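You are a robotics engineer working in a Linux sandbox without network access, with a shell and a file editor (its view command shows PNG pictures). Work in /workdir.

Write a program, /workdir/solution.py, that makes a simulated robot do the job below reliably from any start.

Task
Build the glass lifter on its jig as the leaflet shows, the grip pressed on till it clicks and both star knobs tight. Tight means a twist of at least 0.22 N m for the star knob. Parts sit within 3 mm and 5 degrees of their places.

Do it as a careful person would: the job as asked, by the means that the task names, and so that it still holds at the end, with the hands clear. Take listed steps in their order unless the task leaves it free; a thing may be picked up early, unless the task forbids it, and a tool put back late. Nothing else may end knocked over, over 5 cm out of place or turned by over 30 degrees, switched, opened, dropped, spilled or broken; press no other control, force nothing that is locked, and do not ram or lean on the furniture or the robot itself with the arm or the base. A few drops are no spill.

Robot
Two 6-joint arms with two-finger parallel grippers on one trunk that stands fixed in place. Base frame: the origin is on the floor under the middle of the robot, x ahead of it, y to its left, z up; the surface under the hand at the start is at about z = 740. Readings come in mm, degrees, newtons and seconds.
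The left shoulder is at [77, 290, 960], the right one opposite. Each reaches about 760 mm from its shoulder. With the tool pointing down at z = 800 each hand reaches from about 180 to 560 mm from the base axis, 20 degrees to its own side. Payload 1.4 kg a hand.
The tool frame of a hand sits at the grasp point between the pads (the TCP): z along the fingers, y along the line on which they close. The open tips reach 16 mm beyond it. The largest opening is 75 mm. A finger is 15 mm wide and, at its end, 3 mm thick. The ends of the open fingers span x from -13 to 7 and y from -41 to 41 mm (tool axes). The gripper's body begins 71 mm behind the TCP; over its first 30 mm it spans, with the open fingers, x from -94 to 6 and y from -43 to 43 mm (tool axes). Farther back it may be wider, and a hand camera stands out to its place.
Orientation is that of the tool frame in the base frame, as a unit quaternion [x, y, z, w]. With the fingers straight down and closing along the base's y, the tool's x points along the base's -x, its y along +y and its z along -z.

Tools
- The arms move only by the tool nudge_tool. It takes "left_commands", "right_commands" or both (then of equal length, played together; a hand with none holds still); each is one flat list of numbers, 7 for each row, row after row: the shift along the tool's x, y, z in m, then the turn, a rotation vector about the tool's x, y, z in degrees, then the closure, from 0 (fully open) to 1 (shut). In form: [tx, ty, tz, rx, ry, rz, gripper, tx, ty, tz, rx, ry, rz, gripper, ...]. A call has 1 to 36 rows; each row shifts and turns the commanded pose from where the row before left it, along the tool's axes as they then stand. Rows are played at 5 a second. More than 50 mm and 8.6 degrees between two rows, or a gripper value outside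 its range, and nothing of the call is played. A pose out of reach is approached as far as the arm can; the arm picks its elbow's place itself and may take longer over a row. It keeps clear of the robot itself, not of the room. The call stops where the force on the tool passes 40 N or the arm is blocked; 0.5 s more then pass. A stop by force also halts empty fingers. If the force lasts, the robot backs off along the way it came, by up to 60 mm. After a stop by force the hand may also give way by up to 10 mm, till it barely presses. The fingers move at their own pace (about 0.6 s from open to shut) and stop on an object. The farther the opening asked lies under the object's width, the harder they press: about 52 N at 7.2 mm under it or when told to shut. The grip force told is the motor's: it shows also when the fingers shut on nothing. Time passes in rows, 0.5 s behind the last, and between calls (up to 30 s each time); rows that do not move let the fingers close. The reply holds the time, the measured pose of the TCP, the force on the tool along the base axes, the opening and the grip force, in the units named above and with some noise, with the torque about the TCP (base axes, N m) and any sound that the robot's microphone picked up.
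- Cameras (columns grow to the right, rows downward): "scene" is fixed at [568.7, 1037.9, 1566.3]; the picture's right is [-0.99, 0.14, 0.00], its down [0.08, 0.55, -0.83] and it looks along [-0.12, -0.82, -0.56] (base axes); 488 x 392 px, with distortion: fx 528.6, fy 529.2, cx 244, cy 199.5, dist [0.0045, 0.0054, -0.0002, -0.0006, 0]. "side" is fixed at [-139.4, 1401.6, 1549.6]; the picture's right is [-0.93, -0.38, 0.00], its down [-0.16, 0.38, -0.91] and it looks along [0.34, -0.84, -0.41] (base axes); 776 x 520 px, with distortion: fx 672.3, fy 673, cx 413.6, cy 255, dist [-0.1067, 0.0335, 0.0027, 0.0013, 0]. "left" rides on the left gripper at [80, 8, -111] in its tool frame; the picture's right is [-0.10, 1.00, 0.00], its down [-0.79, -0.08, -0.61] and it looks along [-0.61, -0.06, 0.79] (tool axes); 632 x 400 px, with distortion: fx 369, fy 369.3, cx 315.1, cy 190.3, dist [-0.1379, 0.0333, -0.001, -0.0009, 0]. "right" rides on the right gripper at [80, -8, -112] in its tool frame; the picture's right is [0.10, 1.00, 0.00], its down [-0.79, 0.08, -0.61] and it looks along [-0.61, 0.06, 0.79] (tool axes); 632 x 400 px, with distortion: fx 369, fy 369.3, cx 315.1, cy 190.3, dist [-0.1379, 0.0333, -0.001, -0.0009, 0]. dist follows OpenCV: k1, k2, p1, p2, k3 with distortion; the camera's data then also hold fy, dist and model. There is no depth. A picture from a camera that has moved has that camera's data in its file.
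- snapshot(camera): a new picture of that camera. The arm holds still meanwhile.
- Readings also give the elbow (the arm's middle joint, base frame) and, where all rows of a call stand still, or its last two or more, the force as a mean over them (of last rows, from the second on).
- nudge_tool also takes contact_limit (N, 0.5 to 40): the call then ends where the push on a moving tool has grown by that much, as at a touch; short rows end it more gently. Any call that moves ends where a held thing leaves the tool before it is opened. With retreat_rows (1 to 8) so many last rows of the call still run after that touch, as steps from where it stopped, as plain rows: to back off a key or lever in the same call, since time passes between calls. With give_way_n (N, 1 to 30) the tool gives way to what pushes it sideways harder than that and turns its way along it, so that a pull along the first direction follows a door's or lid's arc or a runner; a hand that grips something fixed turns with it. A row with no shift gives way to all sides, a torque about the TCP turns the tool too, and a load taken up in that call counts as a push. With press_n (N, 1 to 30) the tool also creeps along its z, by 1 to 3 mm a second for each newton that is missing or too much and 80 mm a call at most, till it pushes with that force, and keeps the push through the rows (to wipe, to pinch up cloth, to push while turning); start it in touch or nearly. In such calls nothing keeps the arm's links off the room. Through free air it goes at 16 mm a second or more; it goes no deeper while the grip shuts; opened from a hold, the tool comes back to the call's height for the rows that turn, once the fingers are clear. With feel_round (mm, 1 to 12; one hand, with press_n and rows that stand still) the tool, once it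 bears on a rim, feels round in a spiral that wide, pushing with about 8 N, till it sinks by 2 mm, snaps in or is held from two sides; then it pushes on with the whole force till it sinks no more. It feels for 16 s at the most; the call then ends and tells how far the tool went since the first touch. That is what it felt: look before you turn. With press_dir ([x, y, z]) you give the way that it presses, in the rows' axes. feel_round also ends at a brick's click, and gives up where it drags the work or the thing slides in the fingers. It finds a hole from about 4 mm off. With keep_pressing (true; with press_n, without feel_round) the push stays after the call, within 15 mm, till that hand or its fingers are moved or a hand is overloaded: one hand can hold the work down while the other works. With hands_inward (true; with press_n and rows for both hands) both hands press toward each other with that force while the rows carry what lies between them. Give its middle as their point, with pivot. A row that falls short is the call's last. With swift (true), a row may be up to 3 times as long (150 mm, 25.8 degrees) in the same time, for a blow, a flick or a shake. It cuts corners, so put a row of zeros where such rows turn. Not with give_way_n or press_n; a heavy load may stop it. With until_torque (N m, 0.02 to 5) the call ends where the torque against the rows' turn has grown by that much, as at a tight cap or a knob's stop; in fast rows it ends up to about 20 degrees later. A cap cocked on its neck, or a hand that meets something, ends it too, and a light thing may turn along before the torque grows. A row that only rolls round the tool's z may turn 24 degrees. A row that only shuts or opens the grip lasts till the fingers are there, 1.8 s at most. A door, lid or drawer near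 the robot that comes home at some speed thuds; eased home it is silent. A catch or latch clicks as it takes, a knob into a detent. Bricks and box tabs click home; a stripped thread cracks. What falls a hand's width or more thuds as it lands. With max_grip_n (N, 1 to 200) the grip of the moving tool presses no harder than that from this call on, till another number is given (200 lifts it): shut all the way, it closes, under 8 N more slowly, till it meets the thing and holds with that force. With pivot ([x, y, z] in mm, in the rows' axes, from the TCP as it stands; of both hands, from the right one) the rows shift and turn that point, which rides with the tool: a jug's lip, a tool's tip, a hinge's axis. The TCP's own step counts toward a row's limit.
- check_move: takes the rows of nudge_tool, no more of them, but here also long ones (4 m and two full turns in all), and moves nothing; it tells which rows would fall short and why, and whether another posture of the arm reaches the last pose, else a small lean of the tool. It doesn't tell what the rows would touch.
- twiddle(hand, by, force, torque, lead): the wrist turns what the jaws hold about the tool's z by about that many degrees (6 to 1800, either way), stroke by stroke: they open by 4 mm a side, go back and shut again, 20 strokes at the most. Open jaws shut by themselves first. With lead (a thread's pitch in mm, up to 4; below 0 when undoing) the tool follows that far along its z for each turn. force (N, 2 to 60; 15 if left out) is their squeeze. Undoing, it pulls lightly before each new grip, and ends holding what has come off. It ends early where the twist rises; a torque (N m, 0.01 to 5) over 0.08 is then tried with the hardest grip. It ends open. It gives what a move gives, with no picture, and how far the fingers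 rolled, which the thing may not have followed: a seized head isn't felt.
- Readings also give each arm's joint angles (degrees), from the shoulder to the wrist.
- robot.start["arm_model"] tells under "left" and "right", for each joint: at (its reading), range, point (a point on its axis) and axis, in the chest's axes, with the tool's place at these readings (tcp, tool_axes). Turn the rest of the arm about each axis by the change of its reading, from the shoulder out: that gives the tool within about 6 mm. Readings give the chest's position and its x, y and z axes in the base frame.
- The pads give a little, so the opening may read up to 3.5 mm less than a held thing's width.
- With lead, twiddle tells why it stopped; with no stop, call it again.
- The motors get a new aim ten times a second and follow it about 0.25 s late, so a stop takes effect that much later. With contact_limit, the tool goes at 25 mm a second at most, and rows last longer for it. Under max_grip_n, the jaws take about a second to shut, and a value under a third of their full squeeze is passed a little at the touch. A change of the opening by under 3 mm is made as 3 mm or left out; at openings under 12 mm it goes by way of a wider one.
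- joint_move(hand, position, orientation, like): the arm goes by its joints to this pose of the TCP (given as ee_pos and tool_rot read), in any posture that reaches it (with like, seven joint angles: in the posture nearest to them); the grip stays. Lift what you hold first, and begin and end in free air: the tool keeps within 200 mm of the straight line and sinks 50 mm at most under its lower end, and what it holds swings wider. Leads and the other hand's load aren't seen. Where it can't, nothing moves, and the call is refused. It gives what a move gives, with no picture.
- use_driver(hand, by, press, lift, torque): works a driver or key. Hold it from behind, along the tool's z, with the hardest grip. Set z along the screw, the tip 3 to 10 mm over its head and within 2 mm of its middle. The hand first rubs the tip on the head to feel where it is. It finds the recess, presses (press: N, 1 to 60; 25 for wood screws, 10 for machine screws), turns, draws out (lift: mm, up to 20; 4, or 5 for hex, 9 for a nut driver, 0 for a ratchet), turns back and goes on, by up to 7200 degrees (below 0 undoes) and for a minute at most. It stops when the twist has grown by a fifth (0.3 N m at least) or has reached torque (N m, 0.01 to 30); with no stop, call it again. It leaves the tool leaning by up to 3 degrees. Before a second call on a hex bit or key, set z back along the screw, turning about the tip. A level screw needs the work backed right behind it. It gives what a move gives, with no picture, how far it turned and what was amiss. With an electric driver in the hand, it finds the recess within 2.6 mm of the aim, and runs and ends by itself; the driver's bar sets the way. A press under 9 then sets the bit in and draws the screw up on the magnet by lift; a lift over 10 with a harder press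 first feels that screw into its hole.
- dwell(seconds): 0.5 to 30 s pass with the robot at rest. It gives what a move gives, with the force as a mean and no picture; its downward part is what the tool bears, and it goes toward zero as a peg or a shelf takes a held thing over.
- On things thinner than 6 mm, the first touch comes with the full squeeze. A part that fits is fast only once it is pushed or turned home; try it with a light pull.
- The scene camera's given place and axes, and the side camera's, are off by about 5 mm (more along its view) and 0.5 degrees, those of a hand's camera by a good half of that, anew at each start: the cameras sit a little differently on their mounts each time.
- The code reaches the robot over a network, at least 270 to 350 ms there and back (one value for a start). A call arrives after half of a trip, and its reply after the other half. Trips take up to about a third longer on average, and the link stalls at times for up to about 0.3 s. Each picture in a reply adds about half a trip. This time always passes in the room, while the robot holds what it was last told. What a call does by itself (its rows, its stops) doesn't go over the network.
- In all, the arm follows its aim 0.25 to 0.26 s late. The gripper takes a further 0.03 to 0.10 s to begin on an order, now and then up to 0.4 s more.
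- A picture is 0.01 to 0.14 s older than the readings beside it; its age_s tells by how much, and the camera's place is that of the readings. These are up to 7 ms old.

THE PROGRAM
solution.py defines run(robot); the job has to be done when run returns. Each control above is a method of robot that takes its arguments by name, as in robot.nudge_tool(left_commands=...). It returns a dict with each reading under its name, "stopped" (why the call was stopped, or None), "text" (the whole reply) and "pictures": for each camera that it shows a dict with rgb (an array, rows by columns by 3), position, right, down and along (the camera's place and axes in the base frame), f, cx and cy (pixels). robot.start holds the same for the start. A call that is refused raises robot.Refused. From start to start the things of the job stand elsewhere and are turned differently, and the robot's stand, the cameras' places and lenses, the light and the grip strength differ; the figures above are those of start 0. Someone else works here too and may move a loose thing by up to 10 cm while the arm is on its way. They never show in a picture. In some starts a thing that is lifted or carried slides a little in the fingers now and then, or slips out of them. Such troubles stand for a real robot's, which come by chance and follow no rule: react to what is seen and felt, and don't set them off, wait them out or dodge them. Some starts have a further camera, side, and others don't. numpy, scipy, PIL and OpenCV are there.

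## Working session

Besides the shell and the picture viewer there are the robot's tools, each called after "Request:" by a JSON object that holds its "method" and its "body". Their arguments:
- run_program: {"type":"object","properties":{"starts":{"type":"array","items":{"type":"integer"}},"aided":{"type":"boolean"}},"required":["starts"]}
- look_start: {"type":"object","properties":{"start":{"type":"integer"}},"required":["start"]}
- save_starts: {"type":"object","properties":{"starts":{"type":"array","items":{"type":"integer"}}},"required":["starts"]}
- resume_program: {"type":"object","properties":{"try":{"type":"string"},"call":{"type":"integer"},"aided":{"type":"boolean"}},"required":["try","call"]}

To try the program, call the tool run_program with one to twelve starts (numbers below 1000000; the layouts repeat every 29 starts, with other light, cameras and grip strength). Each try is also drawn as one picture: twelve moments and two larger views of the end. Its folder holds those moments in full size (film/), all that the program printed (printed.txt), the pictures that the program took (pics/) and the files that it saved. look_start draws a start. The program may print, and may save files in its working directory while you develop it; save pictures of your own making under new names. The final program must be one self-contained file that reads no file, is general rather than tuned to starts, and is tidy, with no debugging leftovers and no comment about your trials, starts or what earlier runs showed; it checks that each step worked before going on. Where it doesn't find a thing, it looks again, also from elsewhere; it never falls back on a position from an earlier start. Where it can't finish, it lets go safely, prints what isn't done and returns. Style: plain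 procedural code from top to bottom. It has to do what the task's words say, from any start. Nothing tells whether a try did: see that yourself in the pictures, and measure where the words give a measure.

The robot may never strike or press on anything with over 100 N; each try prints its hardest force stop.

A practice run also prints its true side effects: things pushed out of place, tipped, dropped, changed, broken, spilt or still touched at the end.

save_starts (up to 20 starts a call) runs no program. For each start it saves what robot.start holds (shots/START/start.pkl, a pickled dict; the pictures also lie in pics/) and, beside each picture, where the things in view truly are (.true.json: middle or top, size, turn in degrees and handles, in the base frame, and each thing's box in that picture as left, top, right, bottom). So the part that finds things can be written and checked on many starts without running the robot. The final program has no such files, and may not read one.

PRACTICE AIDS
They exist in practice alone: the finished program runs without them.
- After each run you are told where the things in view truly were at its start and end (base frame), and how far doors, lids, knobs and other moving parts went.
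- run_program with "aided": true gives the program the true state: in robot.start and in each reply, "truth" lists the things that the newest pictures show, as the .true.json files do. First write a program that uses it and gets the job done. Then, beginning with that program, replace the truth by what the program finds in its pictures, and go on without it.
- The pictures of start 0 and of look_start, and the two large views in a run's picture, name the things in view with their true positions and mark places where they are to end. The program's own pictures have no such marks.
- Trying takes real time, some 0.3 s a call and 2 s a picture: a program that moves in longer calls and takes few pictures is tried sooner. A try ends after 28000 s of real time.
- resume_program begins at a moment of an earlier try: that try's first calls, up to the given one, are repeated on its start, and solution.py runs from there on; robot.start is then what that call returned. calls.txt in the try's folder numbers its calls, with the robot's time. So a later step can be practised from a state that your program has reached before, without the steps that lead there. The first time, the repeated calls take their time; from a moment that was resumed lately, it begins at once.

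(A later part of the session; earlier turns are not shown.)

```bash
cd /workdir && ls && wc -l src/*.py && cat src/10_base.py src/20_shapes.py
```

```text
build.py
crops.py
data.py
dev.py
ed.py
kin.py
kin0.py
lg.sh
lib.py
lib0.py
lib2.py
m_a.py
m_b.py
m_c.py
m_d.py
m_survey.py
models.py
mont.py
mv.py
parts.py
pics
plot.py
runs
shape.py
shots
solution.py
src
start0
t1.py
t10.py
t11.py
t12.py
t13.py
t14.py
t15.py
t16.py
t17.py
t18.py
t19.py
t2.py
t20.py
t21.py
t22.py
t23.py
t24.py
t25.py
t26.py
t27.py
t28.py
t3.py
t4.py
t5.py
t6.py
t7.py
t8.py
t9.py
tmp
truth.py
vis.py
  221 src/10_base.py
  194 src/20_shapes.py
  178 src/30_motion.py
  235 src/40_vision.py
  172 src/50_find.py
  239 src/60_plan.py
  107 src/70_look.py
  187 src/80_handle.py
  390 src/85_build.py
   17 src/90_run.py
 1940 total
"""Builds the glass lifter on its jig: pads, springs, body, grip, star knobs.

Units are mm and degrees; poses are 4x4 matrices. The world frame is the base frame, levelled on the jig.
"""
import itertools

import cv2
import numpy as np
from scipy.spatial import ConvexHull
from scipy.spatial.transform import Rotation

HANDS = ('left', 'right')
SIDE = {'left': 1.0, 'right': -1.0}
OTHER = {'left': 'right', 'right': 'left'}
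TABLE = 740.0
JIG_TOP = 752.0
OPEN = 75.0

STATE = {}
ARM = {}


class Failed(Exception):
    """A step could not be completed."""


class Slipped(Exception):
    """The held part has left the fingers, or has shifted too far in them."""


# ------------------------------------------------------------------ poses

FLIP = np.diag([-1.0, 1.0, -1.0])
UP = np.array([0.0, 0.0, 1.0])


def rx(a):
    c, s = np.cos(np.radians(a)), np.sin(np.radians(a))
    return np.array([[1, 0, 0], [0, c, -s], [0, s, c]])


def ry(a):
    c, s = np.cos(np.radians(a)), np.sin(np.radians(a))
    return np.array([[c, 0, s], [0, 1, 0], [-s, 0, c]])


def rz(a):
    c, s = np.cos(np.radians(a)), np.sin(np.radians(a))
    return np.array([[c, -s, 0], [s, c, 0], [0, 0, 1]])


def rotm(v):
    return cv2.Rodrigues(np.radians(np.asarray(v, float)))[0]


def rotvec(R):
    return np.degrees(Rotation.from_matrix(R).as_rotvec())


def frame(R, p=0.0):
    T = np.eye(4)
    T[:3, :3], T[:3, 3] = R, p
    return T


def shift(p):
    return frame(np.eye(3), p)


def inv(T):
    return frame(T[:3, :3].T, -T[:3, :3].T @ T[:3, 3])


def apply(T, X):
    return np.asarray(X, float) @ T[:3, :3].T + T[:3, 3]


def twist(d):
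    return frame(rotm(d[3:]), d[:3])


def untwist(T):
    return np.r_[T[:3, 3], rotvec(T[:3, :3])]


def adjoint(T):
    """Maps a small shift and turn given in the frame T to the frame that T is given in."""
    R = T[:3, :3]
    return np.block([[R, np.radians(np.cross(T[:3, 3], R.T).T)], [np.zeros((3, 3)), R]])


def unit(v):
    return v / (np.linalg.norm(v, axis=-1, keepdims=True) + 1e-12)


def yaw_of(T):
    return np.degrees(np.arctan2(T[1, 0], T[0, 0]))


def lean_of(T):
    return np.degrees(np.arccos(np.clip(T[2, 2], -1, 1)))


def wrap(a, period=360.0):
    return (a + period / 2) % period - period / 2


def apart(A, B):
    """Level distance between two poses."""
    return np.hypot(*(A[:2, 3] - B[:2, 3]))


def pointing(p, yaw=0.0, pitch=0.0):
    """A tool pose: fingers down, the camera looking along yaw, the tips pitched that way."""
    return frame(rz(yaw) @ ry(-pitch) @ FLIP, p)


def between(A, B, s):
    return frame(A[:3, :3] @ rotm(s * rotvec(A[:3, :3].T @ B[:3, :3])), A[:3, 3] + s * (B[:3, 3] - A[:3, 3]))


# ------------------------------------------------------------------ arm model

LOW = np.array([-140.0, -80.0, -58.0, -172.0, -80.0, -112.0])
HIGH = np.array([140.0, 110.0, 80.0, -8.0, 80.0, 112.0])
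TCP_OFFSET = np.array([-44.0, 0.0, -166.3])
LINK_MASS = np.array([1.4, 1.0, 0.45, 0.35, 0.8])
SAG = np.array([0.0, 0.06, 0.25, 0.55, 0.5, 0.0])
PLAY = np.array([0.17, 0.09, 0.04, 0.08, 0.12, 0.07])


def shoulder(h):
    return np.array([60.0, 300.0 * SIDE[h], 960.0])


def chain(h, a):
    """Joint places, joint axes and tool pose of the ideal arm."""
    R1 = rz(a[0])
    R2 = R1 @ ry(a[1])
    R3 = R2 @ ry(a[2])
    R4 = R3 @ ry(a[3])
    R5 = R4 @ rx(a[4])
    R6 = R5 @ rz(a[5])
    places = np.cumsum([shoulder(h), 20 * R1[:, 0], 264 * R2[:, 2], R3 @ [245, 0, 60], -74 * R4[:, 2], np.zeros(3)], 0)
    axes = np.array([UP, R1[:, 1], R1[:, 1], R1[:, 1], R4[:, 0], R5[:, 2]])
    return places, axes, frame(R6 @ FLIP, places[5] + R6 @ TCP_OFFSET)


def forward(h, a):
    return chain(h, a)[2]


def backward(h, T):
    """Joint angles of the ideal arm for a tool pose, or None."""
    R = T[:3, :3] @ FLIP
    wrist = T[:3, 3] - R @ TCP_OFFSET - shoulder(h)
    a1 = np.degrees(np.arctan2(wrist[1], wrist[0]))
    M = rz(-a1) @ R
    pitch, a5, a6 = np.degrees([np.arctan2(M[0, 2], M[2, 2]), np.arcsin(-M[1, 2]), np.arctan2(M[1, 0], M[1, 1])])
    u = rz(-a1) @ wrist + ry(pitch) @ [0, 0, 74] - [20, 0, 0]
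    fore = np.hypot(245, 60)
    cosine = (u @ u - 264 ** 2 - fore ** 2) / (2 * 264 * fore)
    if abs(cosine) > 1:
        return None
    bend = np.arccos(cosine)
    a2 = np.degrees(np.arctan2(u[0], u[2]) - np.arctan2(fore * np.sin(bend), 264 + fore * cosine))
    a3 = np.degrees(bend - np.arctan2(245, 60))
    return np.array([a1, a2, a3, pitch - a2 - a3, a5, a6])


def levers(places, axes, point):
    """Shift of a point (mm) and turn (degrees) for one degree about each axis."""
    return np.vstack([np.radians(np.cross(axes, point - places).T), axes.T])


def gravity(h, q):
    """Torque of the arm's own weight on each joint, N m."""
    P, A, T = chain(h, q)
    middles = np.array([(P[1] + P[2]) / 2, (P[2] + P[3]) / 2, (P[3] + P[4]) / 2, P[4], apply(T, [-35, 0, -100])])
    arms = np.cross(middles[None] - P[:, None], -9.81e-3 * UP) * LINK_MASS[None, :, None]
    return ((arms * A[:, None]).sum(2) * np.triu(np.ones((6, 5)), -1)).sum(1)


def read_joints(reply, h):
    """Joint angles, sharpened with the finer readings of the tool and the elbow."""
    r = np.array(reply[h + '_joint angles'])[[0, 1, 3, 4, 5, 6]] - [0, 0, 90, 90, 90, 0]
    q = r * [-SIDE[h], 1, 1, 1, SIDE[h], SIDE[h]]
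    P, A, T = chain(h, q)
    R = Rotation.from_quat(reply[h + '_tool_rot']).as_matrix()
    rows = np.vstack([np.eye(6), levers(P, A, T[:3, 3]), levers(P, A, P[2])[:3] * [1, 1, 0, 0, 0, 0]])
    gaps = np.r_[np.zeros(6), reply[h + '_ee_pos'] - T[:3, 3], rotvec(R @ T[:3, :3].T), reply[h + '_elbow'] - P[2]]
    noise = np.repeat([0.03, 0.03, 0.1, 0.06, 0.15], 3)
    return q + np.linalg.lstsq(rows / noise[:, None], gaps / noise, rcond=None)[0]


def footing(h):
    """How the arm's base truly stands, as a correction in the world frame."""
    return shift(shoulder(h)) @ twist(ARM[h]['errors'][6:]) @ shift(-shoulder(h))


def true_chain(h, link):
    P, A, T = chain(h, link + ARM[h]['errors'][:6] + SAG * gravity(h, link))
    B = footing(h)
    return apply(B, P), A @ B[:3, :3].T, B @ T


def tool_pose(h):
    return true_chain(h, ARM[h]['link'])[2]


def joints_for(h, T, slack=0.0):
    """Joint readings that bring the true tool to a pose, or None if that is out of range."""
    a = backward(h, inv(footing(h)) @ T)
    if a is None:
        return None
    q = a - ARM[h]['errors'][:6]
    if (q < LOW - slack).any() or (q > HIGH + slack).any():
        return None
    return q - SAG * gravity(h, q)


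# ------------------------------------------------------------------ shapes of the parts

ANY, DARK, WOOD, YELLOW, RED, GREY, LINE = range(7)
TINT = np.array([[0, 0, 0], [0.33, 0.34, 0.33], [-0.7, -0.3, 0], [-0.3, -0.45, 0.75], [-0.45, 0.55, 0.35],
                 [-1.3, 0.1, 1.0], [0.5, 0.4, 0.1]])
GREY_ON_WOOD = np.array([0.77, 0.07, -1.14])
POINT, ALONG, OUT, FACE_A, FACE_B = (slice(k, k + 3) for k in range(0, 15, 3))
KIND, WEIGHT, CREASE = 15, 16, 17


def edges(A, B, out, kind, weight=1.0, step=3.0, face_a=UP, face_b=UP, crease=-1.0):
    """Samples segments into rows; the columns are named above. A crease below 0 means a drawn line."""
    A, B = np.atleast_2d(A).astype(float), np.atleast_2d(B).astype(float)
    n = np.maximum(1, np.round(np.linalg.norm(B - A, axis=1) / step)).astype(int)
    i = np.repeat(np.arange(len(A)), n)
    s = (np.arange(len(i)) - np.repeat(np.cumsum(n) - n, n) + 0.5) / n[i]
    vectors = [unit(np.broadcast_to(v, A.shape)[i]) for v in (B - A, out, face_a, face_b)]
    numbers = [np.broadcast_to(v, len(A))[i] for v in (kind, weight, crease)]
    return np.column_stack([A[i] + s[:, None] * (B - A)[i], *vectors, *numbers])


def circle(r, z, x=0.0, n=48):
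    a = (np.arange(n) + 0.5) * 2 * np.pi / n
    return np.c_[x + r * np.cos(a), r * np.sin(a), z + 0 * a]


def oblong(x0, x1, w, z):
    return np.array([[x1, w, z], [x0, w, z], [x0, -w, z], [x1, -w, z]], float)


def loft(rings, kind, weight=1.0, step=3.0, crease=0.4, core=None):
    """A solid drawn through a stack of outlines: its edges, its corners and its bounding planes."""
    R = np.array(rings, float)
    N = np.roll(R, -1, 1)
    cap = unit(np.cross(R[0] - R[0].mean(0), N[0] - R[0].mean(0)).sum(0))
    turn = np.sign(cap @ (R[-1] - R[0]).mean(0))
    faces = turn * unit(np.cross(N[1:] - R[:-1], R[1:] - N[:-1]))
    caps = np.tile(turn * cap, (1, R.shape[1], 1))
    bands = np.concatenate([-caps, faces, caps])
    pairs = (R, R[:-1]), (N, R[1:]), (bands[:-1], faces), (bands[1:], np.roll(faces, 1, 1))
    A, B, face_a, face_b = (np.vstack([a.reshape(-1, 3), b.reshape(-1, 3)]) for a, b in pairs)
    sharp = crease * ((face_a * face_b).sum(1) < 0.8)
    hull = ConvexHull(np.vstack(rings if core is None else core))
    return dict(edges=edges(A, B, face_a + face_b, kind, weight, step, face_a, face_b, sharp),
                corners=[R.reshape(-1, 3)], planes=[np.unique(hull.equations.round(5), axis=0)])


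def drawn(ring, kind, weight=1.0, step=3.0, keep=slice(None)):
    """A level outline on a surface."""
    ends = np.roll(ring, -1, 0)
    return dict(edges=edges(ring[keep], ends[keep], np.cross(ends - ring, UP)[keep], kind, weight, step),
                corners=[], planes=[])


def join(*shapes):
    return dict(edges=np.vstack([s['edges'] for s in shapes]),
                corners=[c for s in shapes for c in s['corners']], planes=[p for s in shapes for p in s['planes']])


def moved(T, shape):
    E = shape['edges'].copy()
    for columns in (POINT, ALONG, OUT, FACE_A, FACE_B):
        E[:, columns] = E[:, columns] @ T[:3, :3].T
    E[:, POINT] += T[:3, 3]
    return dict(edges=E, corners=[apply(T, c) for c in shape['corners']], planes=[p @ inv(T) for p in shape['planes']])


def both_ends(shape):
    return join(shape, moved(frame(rz(180)), shape))


SEAT = 120.0
PAD_THICK, SHANK_TOP, STUD_TOP = 6.0, 25.5, 46.5
SPRING_TOP = 13.6
BOSS_TOP, BAR_TOP, SHOULDER_TOP = 26.0, 46.8, 52.0
GRIP_TOP = 13.7
KNOB_TOP = 18.0


def jig_shape():
    board = loft([oblong(-194.6, 194.6, 59.7, z) for z in (-11.5, 0)], WOOD, step=5, crease=1)
    board['edges'][board['edges'][:, 2] < -1, WEIGHT] = 0.2
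    angle = np.abs(np.arange(72) * 5 - 175)
    ring = drawn(circle(45.5, 0, SEAT, 72), LINE, step=4, keep=(angle < 158) & (np.abs(angle - 55) > 9))
    return join(board, both_ends(join(ring, drawn(oblong(167, 179, 4, 0), DARK, step=2, keep=[3]))))


def pad_shape():
    disc = loft([circle(45, z, n=72) for z in (0, PAD_THICK)], GREY, crease=0)
    tab = loft([oblong(43, 57.7, 5.7, z) for z in (0, 3.3)], GREY, step=2, crease=0)
    shank = loft([oblong(-w, w, w, z) for w, z in ((6, PAD_THICK), (6, SHANK_TOP), (3, 30.5))], ANY, 0.6)
    stud = loft([circle(4, z, n=16) for z in (29.5, STUD_TOP - 0.7)], ANY, 0.5, crease=0)
    return join(disc, tab, shank, stud, drawn(circle(30, PAD_THICK), ANY))


def spring_shape():
    rings = [circle(r, z, n=40) for r, z in ((11.45, 0), (12.45, 1.2), (12.45, SPRING_TOP - 1.2), (11.45, SPRING_TOP))]
    return join(loft(rings, GREY, step=1.5, crease=0), drawn(circle(10.4, SPRING_TOP - 0.3, n=40), ANY, 0.8))


def body_shape():
    cup = loft([circle(r, z, SEAT, 72) for r, z in ((46, 0), (46, 4), (30, 15.9), (15.5, 22))], YELLOW, step=4)
    cup['edges'][cup['edges'][:, 2] < 0.1, KIND:CREASE] = ANY, 0.3
    boss = loft([circle(16.1, z, SEAT, 32) for z in (20, BOSS_TOP)], YELLOW)
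    hole = drawn(oblong(SEAT - 6.33, SEAT + 6.33, 6.33, BOSS_TOP), DARK, 1.5, 2)
    side = (49.9, SHOULDER_TOP), (61.1, SHOULDER_TOP), (94.6, 16.4), (75.6, 4.2), (49.9, 32.2)
    ramp = loft([[(x, y, z) for x, z in side] for y in (-13.5, 13.5)], YELLOW)
    half = [(9.95, 32.5), (10.85, 33.4), (10.85, BAR_TOP - 0.9), (9.95, BAR_TOP)]
    section = half + [(-y, z) for y, z in half[::-1]]
    bar = loft([[(x, y, z) for y, z in section] for x in (-51, 51)], YELLOW, step=4, crease=0)
    return join(both_ends(join(cup, boss, hole, ramp)), bar)


def grip_shape():
    half = [(14.5, 0), (14.5, GRIP_TOP - 1.2), (13.3, GRIP_TOP)]
    section = half + [(-y, z) for y, z in half[::-1]]
    shape = loft([[(x, y, z) for y, z in section] for x in (-49.3, 49.3)], GREY, step=2.5, crease=0)
    E = shape['edges']
    shape['edges'] = E[(E[:, 2] > 0.1) | (np.abs(E[:, ALONG][:, 0]) > 0.9)]
    return shape


def knob_shape():
    r = 19.7 + 1.15 * np.cos(7 * (np.arange(56) + 0.5) * 2 * np.pi / 56)
    rings = [circle(r, 7.3, n=56), circle(r, KNOB_TOP - 1.3, n=56), circle(r - 1.3, KNOB_TOP, n=56)]
    star = loft(rings, RED, crease=0.6, core=[circle(18.5, 7.3), circle(18.5, KNOB_TOP)])
    E = star['edges']
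    E[E[:, 2] < 8, KIND:CREASE] = ANY, 0.5
    star['edges'] = E[np.abs(E[:, ALONG][:, 2]) < 0.1]
    hub = loft([circle(10, z, n=24) for z in (0, 7.3)], ANY, 0.3, crease=0)
    return join(star, hub, drawn(circle(4.0, KNOB_TOP, n=20), DARK, 1.0))


SHAPE = dict(jig=jig_shape(), pad=pad_shape(), spring=spring_shape(), body=body_shape(), grip=grip_shape(),
             knob=knob_shape())
SYMMETRY = dict(jig=180.0, pad=360.0, spring=0.0, body=180.0, grip=180.0, knob=360 / 7)


def finger_edges(h, width):
    """The outline of the fingers in their own camera, in the tool frame."""
    w, s, found = width / 2, SIDE[h], []
    for f in (1, -1):
        found.append(edges([7.36, f * (w + 1.41), 14], [7.73, f * (w + 6.02), -12.4], [0, f, 0], DARK))
        found.append(edges([7.78, f * (w + 7.24), -16.4], [8.1, f * (w + 20.01), -47.3], [0, f, 0], DARK))
        if w > 30:
            found.append(edges([-13.65, f * w, 8], [-39.46, f * w, -32], [0, -f, 0], DARK))
            found.append(edges([5, f * w, 15.8], [-3, f * w, 15.8], [0, -f, 0], DARK, step=1.5))
    if w > 30:
        found.append(edges([6.14, s * (w - 12), -63.03], [6.14, s * (w - 28), -63.03], UP, DARK, step=2))
        found.append(edges([6.14, s * (w - 35.4), -65], [6.14, s * (w - 35.4), -70], [0, -s, 0], DARK, step=1))
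        found.append(edges([-2, -s * 2, -69.23], [-2, -s * 18, -69.23], UP, DARK, step=2))
    return dict(edges=np.vstack(found), corners=[], planes=[], always=True)


def hand_pieces(h, width):
    """Convex pieces of the gripper, in the tool frame."""
    w = width / 2
    levels = (16, -9, 1.5), (-14, -28, 6.5), (-51, -53, 23), (-68, -80, 24)
    pieces = [[(x, f * (w + y), z) for z, back, thick in pair for x in (8, back) for y in (0, thick)]
              for f in (1, -1) for pair in zip(levels, levels[1:])]
    pieces.append([(x, SIDE[h] * (w + y), z) for x in (7, -15) for y in (-36, 22) for z in (-62, -72)])
    pieces.append([(x, y, z) for x in (7, -94) for y in (-43, 43) for z in (-69, -100)])
    return [np.array(piece, float) for piece in pieces]


def crossings(shape, X, eye):
    """For each point, as seen from the eye: is a solid in front of it, and is one behind it?"""
    front, back = np.zeros(len(X), bool), np.zeros(len(X), bool)
    for planes in shape['planes']:
        rate = (X - eye) @ planes[:, :3].T
        t = -(planes[:, :3] @ eye + planes[:, 3] + 0.35) / np.where(rate == 0, 1e-12, rate)
        enter = np.where(rate < 0, t, 0).max(1)
        hit = enter < np.where(rate >= 0, t, 9).min(1)
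        front |= hit & (enter < 1)
        back |= hit & (enter >= 1)
    return front, back


def outline(shape, eye):
    """The edges of a shape that show from the eye."""
    E = shape['edges']
    if shape.get('always'):
        return E
    view = unit(eye - E[:, POINT])
    a, b, end_on = ((view * E[:, columns]).sum(1) for columns in (FACE_A, FACE_B, ALONG))
    shown = ((a * b < 0) | ((np.minimum(a, b) > 0.15) & (E[:, CREASE] != 0))) & (np.abs(end_on) < 0.95)
    E, rim = E[shown], (a * b < 0)[shown]
    front, back = crossings(shape, E[:, POINT], eye)
    inner = (E[:, CREASE] >= 0) & (back | ~rim)
    E[inner, KIND] = ANY
    E[inner, WEIGHT] *= np.where(rim, 0.4, E[:, CREASE])[inner]
    return E[~front]
```

```bash
cd /workdir && cat src/30_motion.py
```

```text
# ------------------------------------------------------------------ moving the soft arm

STIFFNESS = np.radians([80.0, 80.0, 80.0, 10.0, 10.0, 10.0])
FRICTION = np.array([0.5, 1.7, 1.1, 1.2, 1.05, 1.0])
BREAKAWAY = np.array([0.8, 1.8, 1.05, 1.2, 1.3, 1.0])
BIAS = np.array([0.0, -0.3, -0.3, 0.1, 0.0, 0.0])
JOINTS = np.arange(6)
JOINT_SETS = np.array(list(itertools.product((False, True), repeat=6)))


def note(reply):
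    """Takes in the readings of a reply. The links follow the motors with a little play."""
    for h in HANDS:
        arm = ARM[h]
        arm['q'] = read_joints(reply, h)
        arm['link'] = np.clip(arm.get('link', arm['q']), arm['q'] - PLAY, arm['q'] + PLAY)
        arm['width'] = reply[h + '_width']
    STATE['reply'] = reply
    STATE['heard'] += str(reply.get('heard') or '')
    return reply


def give(h, q, force, torque=(0, 0, 0)):
    """How far the aim must lead the joints for the tool to exert a force and a torque (N, N m)."""
    P, A, T = chain(h, q)
    return (np.cross(A, T[:3, 3] - P) @ force / 1000 + A @ np.asarray(torque, float)) / STIFFNESS


def neutral(h, q):
    """The aim at which friction holds each joint in the middle of its band, under the load and the push wanted."""
    return q + ARM[h]['drag'].mean(0) + give(h, q, (ARM[h]['weight'] - ARM[h]['press']) * UP)


def play(h, aims, widths=None, **options):
    """Sends a list of joint aims as rows."""
    arm = ARM[h]
    widths = [arm['asked']] * len(aims) if widths is None else widths
    aims, widths = list(aims), list(widths)
    for k in range(len(aims))[::-1]:
        last = aims[k - 1] if k else arm['aim']
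        step = untwist(inv(forward(h, last)) @ forward(h, aims[k]))
        n = int(max(np.linalg.norm(step[:3]) / 42, np.linalg.norm(step[3:]) / 7.6)) + 1
        aims[k:k + 1], widths[k:k + 1] = np.linspace(last, aims[k], n + 1)[1:], [widths[k]] * n
    poses = [forward(h, a) for a in (arm['aim'], *aims)]
    rows = [[*(untwist(inv(A) @ B) / [1000, 1000, 1000, 1, 1, 1]), 1 - w / OPEN]
            for A, B, w in zip(poses, poses[1:], widths)]
    for first in range(0, len(rows), 36):
        chunk = rows[first:first + 36]
        reply = note(STATE['robot'].nudge_tool(**{h + '_commands': np.ravel(chunk).tolist()}, **options))
        arm['aim'], arm['asked'] = aims[first + len(chunk) - 1], widths[first + len(chunk) - 1]
        if reply['stopped']:
            log(h, 'stopped:', reply['stopped'])  #D
            anchor(h)
        if arm['held'] and abs(arm['width'] - arm['hold width']) > 3:
            raise Slipped(h)
        if reply['stopped']:
            break
    return reply


def anchor(h):
    """Sets the aim to a known value where the arm stands, after a call that moved it by itself."""
    arm = ARM[h]
    aim = neutral(h, arm['q'])
    T = forward(h, aim)
    like = np.insert(aim * [-SIDE[h], 1, 1, 1, SIDE[h], SIDE[h]] + [0, 0, 90, 90, 90, 0], 2, 0)
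    note(STATE['robot'].joint_move(hand=h, position=T[:3, 3].tolist(), like=like.tolist(),
                                   orientation=Rotation.from_matrix(T[:3, :3]).as_quat().tolist()))
    arm['aim'] = aim


def paced(h, path, pace):
    """Spreads rows along a joint path, about pace mm each, easing in and out."""
    path = np.array(path)
    moves = np.array([untwist(inv(forward(h, a)) @ forward(h, b)) for a, b in zip(path, path[1:])])
    steps = np.max([np.linalg.norm(moves[:, :3], axis=1), 4.5 * np.linalg.norm(moves[:, 3:], axis=1),
                    4.5 * np.abs(np.diff(path, axis=0)).max(1)], 0)
    length = np.r_[0, np.cumsum(steps + 1e-6)]
    n = int(np.ceil(length[-1] / pace)) + 2
    speed = np.minimum(np.minimum(np.arange(n) + 0.7, np.arange(n)[::-1] + 0.4), 2.5)
    at = np.cumsum(speed) / speed.sum() * length[-1]
    return np.column_stack([np.interp(at, length, path[:, j]) for j in JOINTS])


def follow(h, path, pace=25.0, width=None):
    """Runs along a joint path, leading each joint by its friction, and learns that friction."""
    arm = ARM[h]
    stops = paced(h, [arm['q'], *path], pace)
    way = np.diff(np.vstack([arm['q'], stops]), axis=0)
    way = np.clip(way / np.linalg.norm(way, axis=1)[:, None].clip(1e-6) * 25, -1, 1)
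    band = (arm['drag'][1] - arm['drag'][0]) / 2
    aims = [neutral(h, q) + band * w for q, w in zip(stops, way)]
    aims += [aims[-1]] * 2 + [neutral(h, stops[-1])]
    moved_far = np.abs(stops[-1] - stops[max(0, len(stops) - 7)]) > 1.0
    reply = play(h, aims, None if width is None else [width] * len(aims))
    miss = arm['q'] - stops[-1]
    if not arm['press'] and not reply['stopped'] and np.abs(miss).max() < 1.5:
        arm['drag'][(way[-1] > 0).astype(int), JOINTS] -= 0.5 * miss * (moved_far & (np.abs(way[-1]) == 1))
    log(h, 'follow miss', miss, way[-1].round(1), len(aims))  #D
    return reply


def straight(h, goal, slack=4.0):
    """The joint path on which the tool goes straight to a pose, or None."""
    start = tool_pose(h)
    n = 2 + int(np.abs(untwist(inv(start) @ goal)).max() / 6)
    path = [joints_for(h, between(start, goal, s), slack) for s in np.linspace(0, 1, n)]
    if any(q is None for q in path):
        return None
    lead = PLAY * np.clip((path[-1] - path[-2]) / 0.05, -1, 1)
    return [q + lead for q in path[1:]]


def go_straight(h, goal, pace=8.0, width=None):
    path = straight(h, goal)
    if path is None:
        raise Failed('a pose is out of reach')
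    return follow(h, path, pace, width)


def pulse(h, step):
    """Moves joints by small steps: a short push past their friction, then back to rest."""
    arm = ARM[h]
    before, way = arm['q'], np.sign(step)
    side = (way > 0).astype(int)
    push = np.abs(step) + arm['breakaway'][side, JOINTS]
    out = neutral(h, before) + way * push
    play(h, [out, out, neutral(h, before + step)])
    gone = (arm['q'] - before) * way
    change = np.where(gone > 0.03, 0.6 * (np.abs(step) - gone), np.minimum(np.abs(step), 0.15) + 0.08)
    arm['breakaway'][side, JOINTS] += np.clip(change, -0.4, 0.4) * np.abs(way)
    arm['breakaway'] = np.clip(arm['breakaway'], 0.3 * BREAKAWAY, BREAKAWAY + 1.0)
    log(h, 'pulse', step, '->', arm['q'] - before)  #D


def error_of(h, goal, point):
    """What a point of the tool, and the tool's turn, still lack to a pose (world axes)."""
    T = tool_pose(h)
    return np.r_[apply(goal, point) - apply(T, point), rotvec(goal[:3, :3] @ T[:3, :3].T)]


def settle(h, goal, point, within, tries=10):
    """Pulses the tool onto a pose. within: the allowed level, height, lean and turn errors at the tool's point."""
    arm = ARM[h]
    allowed = np.array(within, float)[[0, 0, 1, 2, 2, 3]]
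    for _ in range(tries):
        error = error_of(h, goal, point) / allowed
        if error @ error < 1:
            break
        places, axes, T = true_chain(h, arm['link'])
        J = levers(places, axes, apply(T, point)) / allowed[:, None]
        options = []
        for used in JOINT_SETS[1:]:
            K = J * used
            scatter = (K * K).sum(0)
            step = np.linalg.solve(K.T @ K + np.diag(0.05 * scatter + 1e-3), K.T @ error)
            options.append((((K @ step - error) ** 2).sum() + scatter @ (0.1 ** 2 + 0.05 * step ** 2), step))
        expected, step = min(options, key=lambda option: option[0])
        if expected > error @ error - 0.4:
            break
        step = np.where(np.abs(step) > 0.01, arm['link'] + step + PLAY * np.sign(step) - arm['q'], 0)
        pulse(h, np.clip(step, -2.5, 2.5))


def bear(h, force, rows=3):
    """Presses down with a force in N from where the tool stands, and keeps that push in the moves that follow."""
    arm = ARM[h]
    arm['press'] = force
    aim = neutral(h, arm['q'])
    return play(h, [arm['aim'] + s * (aim - arm['aim']) for s in np.minimum(np.arange(1, rows + 3) / rows, 1)])


def set_fingers(h, width, rows, **options):
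    """Opens or shuts the fingers while the arm rests."""
    play(h, [ARM[h]['aim']] * rows, [width] * rows, **options)
    return ARM[h]['width']
```

```bash
cd /workdir && cat src/40_vision.py
```

```text
# ------------------------------------------------------------------ fitting shapes to pictures

def project(p, X):
    """Pixels of points that are given in the camera's frame."""
    z = np.maximum(X[..., 2], 1e-3)
    x, y = X[..., 0] / z, X[..., 1] / z
    k1, k2, p1, p2, k3 = p['dist']
    r2 = np.minimum(x * x + y * y, 2.5)
    k = 1 + r2 * (k1 + r2 * (k2 + r2 * k3))
    return np.stack([p['f'] * (x * k + 2 * p1 * x * y + p2 * (r2 + 2 * x * x)) + p['cx'],
                     p['fy'] * (y * k + p1 * (r2 + 2 * y * y) + 2 * p2 * x * y) + p['cy']], -1)


def sample(image, u):
    u = np.clip(u, -9, 9999).astype(np.float32)
    return cv2.remap(image, u[..., 0], u[..., 1], cv2.INTER_LINEAR, borderMode=cv2.BORDER_REPLICATE)


def camera_pose(p):
    return true_chain(p['hand'], p['link'])[2] @ ARM[p['hand']]['mount']


def cover(p, T, pieces, grow):
    """The pixels that convex pieces hide; T is their pose in the camera's frame."""
    mask = np.zeros(p['image'].shape[:2], np.uint8)
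    for corners in pieces:
        if len(corners) < 12:
            corners = np.vstack([corners, *[(corners + np.roll(corners, k, 0)) / 2 for k in range(1, 5)]])
        X = apply(T, corners)
        X = X[X[:, 2] > 10]
        if len(X) > 2 and (np.hypot(X[:, 0], X[:, 1]) / X[:, 2]).min() < 1.5:
            cv2.fillConvexPoly(mask, cv2.convexHull(np.clip(project(p, X), -3000, 3000).round().astype(np.int32)), 1)
    return cv2.dilate(mask, cv2.getStructuringElement(cv2.MORPH_ELLIPSE, (2 * grow + 1, 2 * grow + 1)))


def mask_hand(p):
    p['mask'] = cover(p, inv(ARM[p['hand']]['mount']), hand_pieces(p['hand'], p['width']), 3)


def develop(h, raw):
    """Prepares a hand camera's picture: colours balanced on the blue table, the gripper masked."""
    arm = ARM[h]
    image = cv2.GaussianBlur(raw['rgb'].astype(np.float32), (0, 0), 0.6)
    p = {key: raw[key] for key in ('f', 'fy', 'cx', 'cy', 'dist')}
    p.update(hand=h, link=arm['link'], width=arm['width'], image=image)
    mask_hand(p)
    free = image[p['mask'] == 0] + 6
    blue = free[(free[:, 2] > 1.12 * free[:, 0]) & (free[:, 2] > free[:, 1]) & (free[:, 2] > 60)]
    if len(blue) > 4000 or (len(blue) > 200 and 'table' not in arm):
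        arm['table'] = np.median(blue, 0)
    table = arm.get('table', TABLE_COLOUR)
    p['image'] = (image * TABLE_COLOUR / table).astype(np.float32)
    return p


def snapshot(h):
    return develop(h, STATE['robot'].snapshot(camera=h)['pictures'][h])


def in_view(p, X, u, mask):
    rows, columns = mask.shape
    ok = (X[..., 2] > 20) & (np.hypot(X[..., 0], X[..., 1]) < 1.35 * X[..., 2])
    ok &= (u[..., 0] > 3) & (u[..., 0] < columns - 4) & (u[..., 1] > 3) & (u[..., 1] < rows - 4)
    ok[ok] = mask[u[ok][:, 1].round().astype(int), u[ok][:, 0].round().astype(int)] == 0
    return ok


def edges_in_picture(p, T, shape, mask, blockers=()):
    """The edges that show, their places in the camera's frame, their pixels and their outward normals."""
    E = outline(shape, inv(T)[:3, 3])
    X = apply(T, E[:, POINT])
    u = project(p, X)
    ok = in_view(p, X, u, mask)
    for pose, other in blockers:
        ok[ok] = ~crossings(other, apply(inv(pose), X[ok]), inv(pose)[:3, 3])[0]
    E, X, u = E[ok], X[ok], u[ok]
    along, out = (project(p, X + 0.05 * E[:, columns] @ T[:3, :3].T) - u for columns in (ALONG, OUT))
    n = unit(np.c_[along[:, 1], -along[:, 0]])
    return E, X, u, n * np.where((n * out).sum(1) < 0, -1, 1)[:, None], ok.mean() if len(ok) else 0.0


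def contrast(kind, outer, inner, ground):
    """The step in colour across edges. A grey part is told from its ground by hue, so that shadows do not count."""
    step, kind = outer - inner, kind[:, None]
    warmth = (ground[..., 0] - ground[..., 2]) / (ground.mean(2) + 10)
    strength = np.where((kind == GREY) & (warmth > 0.2), step @ GREY_ON_WOOD, (step * TINT[kind]).sum(2))
    unknown = (kind == ANY) | ((kind == GREY) & (warmth > -0.13) & (warmth <= 0.2))
    return np.where(unknown, np.sqrt((step ** 2).mean(2)), strength)


def response(p, u, n, kind, offsets):
    """Edge strength at half-pixel offsets along the normals."""
    s = np.r_[offsets[0] - np.arange(4, 0, -1) / 2, offsets, offsets[-1] + np.arange(1, 5) / 2]
    at, side = u[:, None] + s[None, :, None] * n[:, None], 1.2 * np.c_[-n[:, 1], n[:, 0]][:, None]
    profile = sum(sample(p['image'], at + k * side) for k in (-1, 0, 1)) / 3
    tinted = (profile * TINT[kind][:, None]).sum(2)
    line = 0.75 * (tinted[:, 8:] + tinted[:, :-8]) - 1.5 * tinted[:, 4:-4] - 0.45 * np.abs(tinted[:, 8:] - tinted[:, :-8])
    strength = contrast(kind, profile[:, 6:-2], profile[:, 2:-6], profile[:, -2:].mean(1, keepdims=True))
    strength = np.where((kind == LINE)[:, None], line, strength)
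    return strength / (0.04 * profile.mean((1, 2)) + 4)[:, None]


def peaks(strength, offsets):
    """The three strongest edges along each normal: offsets and strengths."""
    middle = strength[:, 1:-1]
    tops = np.where((middle >= strength[:, :-2]) & (middle > strength[:, 2:]) & (middle > 0.45), middle, 0)
    k, i = np.argsort(-tops, 1)[:, :3], np.arange(len(strength))[:, None]
    a, b, c = (strength[i, k + d] for d in range(3))
    return offsets[k + 1] + 0.5 * np.clip(0.5 * (a - c) / np.minimum(a - 2 * b + c, -1e-6), -1, 1), tops[i, k]


def fit(p, expected, shape, sigma, T=None, reaches=(8, 4, 2.5), mask=None, blockers=()):
    """Fits a shape's pose in the camera's frame. sigma: how far it may be from the expected pose, in its own axes."""
    mask = p['mask'] if mask is None else mask
    prior = np.diag(1 / np.square(np.array(sigma, float))) if np.ndim(sigma) == 1 else sigma
    T = expected if T is None else T
    for reach in reaches:
        E, X, u, n, share = edges_in_picture(p, T, shape, mask, blockers)
        if len(E) < 8:
            return dict(T=T, score=0.0, count=0, share=share)
        offsets = np.arange(-reach, reach + 0.1, 0.5)
        strength = response(p, u, n, E[:, KIND].astype(int), offsets)
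        strength[sample(mask, u[:, None] + offsets[None, :, None] * n[:, None]) > 0] = 0
        found, power = peaks(strength, offsets)
        G = np.stack([((project(p, X + 0.01 * axis) - u) * n).sum(1) / 0.01 for axis in T[:3, :3].T], 1)
        J = np.c_[G, np.radians(np.cross(E[:, POINT], G))]
        worth = power / (power + 1.5) * np.sqrt(power / (power.max(1, keepdims=True) + 1e-9))
        d, off_prior, i = np.zeros(6), untwist(inv(expected) @ T), np.arange(len(E))
        for soft in np.geomspace(0.6 * reach, max(0.5, 0.15 * reach), 6):
            w = worth / (1 + ((found - (J @ d)[:, None]) / soft) ** 2 / 2) ** 2
            k = w.argmax(1)
            weighted = J * (w[i, k] * E[:, WEIGHT] / (0.5 + 0.3 * soft) ** 2)[:, None]
            H, pull = weighted.T @ J, weighted.T @ found[i, k]
            d = np.linalg.solve(H + prior, pull - prior @ off_prior)
        T = T @ twist(d)
    good = (np.abs(found[i, k] - J @ d) < np.maximum(1.0, 0.5 * p['f'] / X[:, 2])) & (power[i, k] > 0.7)
    return dict(T=T, H=H, pull=pull - H @ d, edges=E, good=good, count=int(good.sum()), share=share,
                score=float(good @ E[:, WEIGHT] / E[:, WEIGHT].sum()))


def slide(p, T, shape, radius, step=2.0, mask=None, blockers=()):
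    """The best shift of a shape across the picture, within a radius in pixels, and how well it matches there."""
    mask = p['mask'] if mask is None else mask
    E, X, u, n, _ = edges_in_picture(p, T, shape, 0 * mask, blockers)
    if len(E) < 8:
        return T, 0.0
    span = np.arange(-radius, radius + 0.1, step)
    shifts = np.stack(np.meshgrid(span, span), -1).reshape(-1, 2)
    image = cv2.GaussianBlur(p['image'], (0, 0), 0.6 * step)
    at, across, kind = u[:, None] + shifts, n[:, None] * (0.5 + 0.6 * step), E[:, KIND].astype(int)
    A, B, C = (sample(image, at + k * across) for k in (1, -1, 0))
    a, b, c = ((v * TINT[kind][:, None]).sum(2) for v in (A, B, C))
    line = 2 * (a + b - 2 * c) - np.abs(a - b)
    strength = np.where((kind == LINE)[:, None], line, contrast(kind, A, B, A)).clip(0)
    match = E[:, WEIGHT] @ np.where(sample(mask, at) > 0, 0.1, strength / (strength + 20)) / E[:, WEIGHT].sum()
    best = shifts[match.argmax()] / p['f'] * X[:, 2].mean()
    return shift([*best, 0]) @ T, match.max()


def spin(p, T, shape, angles, mask=None, blockers=()):
    """The pose, among turns about the shape's own axis, whose edges show most strongly."""
    mask = p['mask'] if mask is None else mask
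    poses, matches = [T @ frame(rz(a)) for a in angles], []
    for pose in poses:
        E, _, u, n, _ = edges_in_picture(p, pose, shape, mask, blockers)
        power = response(p, u, n, E[:, KIND].astype(int), np.arange(-1, 1.1, 0.5)).max(1).clip(0) if len(E) else 0
        matches.append((E[:, WEIGHT] * (power / (power + 2) - 0.3)).sum())
    return poses[int(np.argmax(matches))]


# ------------------------------------------------------------------ calibration

TABLE_COLOUR = np.array([110.0, 130.0, 160.0])
ARM_MEAN = np.r_[0, -0.8, -0.5, np.zeros(9)]
ARM_SPREAD = np.array([1.5, 1.0, 1.2, 2.0, 2.0, 3.0, 2.0, 3.0, 1.0, 0.25, 0.3, 0.01])


def fit_mount(h, pictures):
    """Finds how a camera sits on its gripper, from the outline of the fingers."""
    arm = ARM[h]
    stated = inv(arm['stated mount'])
    prior = adjoint(stated).T @ np.diag(1 / np.square([3, 3, 3, 0.3, 0.3, 0.3])) @ adjoint(stated)
    views = [(p, finger_edges(h, p['width']), 0 * p['mask']) for p in pictures]
    starts = [fit(p, stated, shape, prior, slide(p, stated, shape, 26, 2, blank)[0], (12, 8, 5, 3), blank)
              for p, shape, blank in views]
    T = max(starts, key=lambda m: m['count'])['T']
    for reach in (5, 3, 2.5):
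        fits = [fit(p, T, shape, [1e-3] * 6, None, (reach,), blank) for p, shape, blank in views]
        fits = [m for m in fits if m['count']]
        pull = sum(m['pull'] for m in fits) - prior @ untwist(inv(stated) @ T)
        T = T @ twist(np.linalg.solve(sum(m['H'] for m in fits) + prior, pull))
    arm['mount'] = inv(T)
    log(h, 'mount', untwist(stated @ arm['mount']), np.array([m['score'] for m in fits]))  #D
    for p in pictures:
        mask_hand(p)


def calibrate():
    """Fits the errors of the arms' joints and bases, and the jig's place, to all sightings of the jig."""
    n = len(ARM_SPREAD)
    lift = np.zeros(2 * n + 3)
    lift[[8, n + 8]] = 4.0
    prior = np.linalg.inv(np.diag(np.r_[ARM_SPREAD, ARM_SPREAD, 100, 100, 30] ** 2) + np.outer(lift, lift))
    for _ in range(3):
        jig = STATE['jig']
        A, b = prior.copy(), -prior @ np.r_[ARM['left']['errors'] - ARM_MEAN, ARM['right']['errors'] - ARM_MEAN, 0, 0, 0]
        for h, link, seen, spread in STATE['sightings']:
            places, axes, T = true_chain(h, link)
            placed = T @ ARM[h]['mount'] @ seen
            half_turn = frame(rz(180 * (placed[:3, 0] @ jig[:3, 0] < 0)))
            placed = placed @ half_turn
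            miss = np.r_[jig[:3, 3] - placed[:3, 3], rotvec(jig[:3, :3] @ placed[:3, :3].T)]
            joints, about_jig = levers(places, axes, jig[:3, 3]), shift(-jig[:3, 3])
            J, k = np.zeros((6, 2 * n + 3)), n * HANDS.index(h)
            J[:, k:k + n] = np.c_[joints, adjoint(about_jig @ shift(shoulder(h)))]
            J[[0, 1, 5], [-3, -2, -1]] = -1
            turn = adjoint(frame(jig[:3, :3]) @ half_turn)
            W = np.linalg.inv(turn @ spread @ turn.T + 0.08 ** 2 * joints @ joints.T + np.diag([0.04] * 3 + [4e-4] * 3))
            W /= 1 + miss @ W @ miss / 30
            A += J.T @ W @ J
            b += J.T @ W @ miss
        d = np.linalg.solve(A, b)
        ARM['left']['errors'] = ARM['left']['errors'] + d[:n]
        ARM['right']['errors'] = ARM['right']['errors'] + d[n:2 * n]
        STATE['jig'] = frame(rz(yaw_of(jig) + d[-1]), jig[:3, 3] + [d[-3], d[-2], 0])


def record_sighting(p, m):
    """Keeps a good fit of the jig for the calibration."""
    if m['score'] > 0.7 and m['count'] > 80:
        STATE['sightings'].append((p['hand'], p['link'], m['T'], 4 * np.linalg.inv(m['H'] + 1e-4 * np.eye(6))))
        return True
    return False
```

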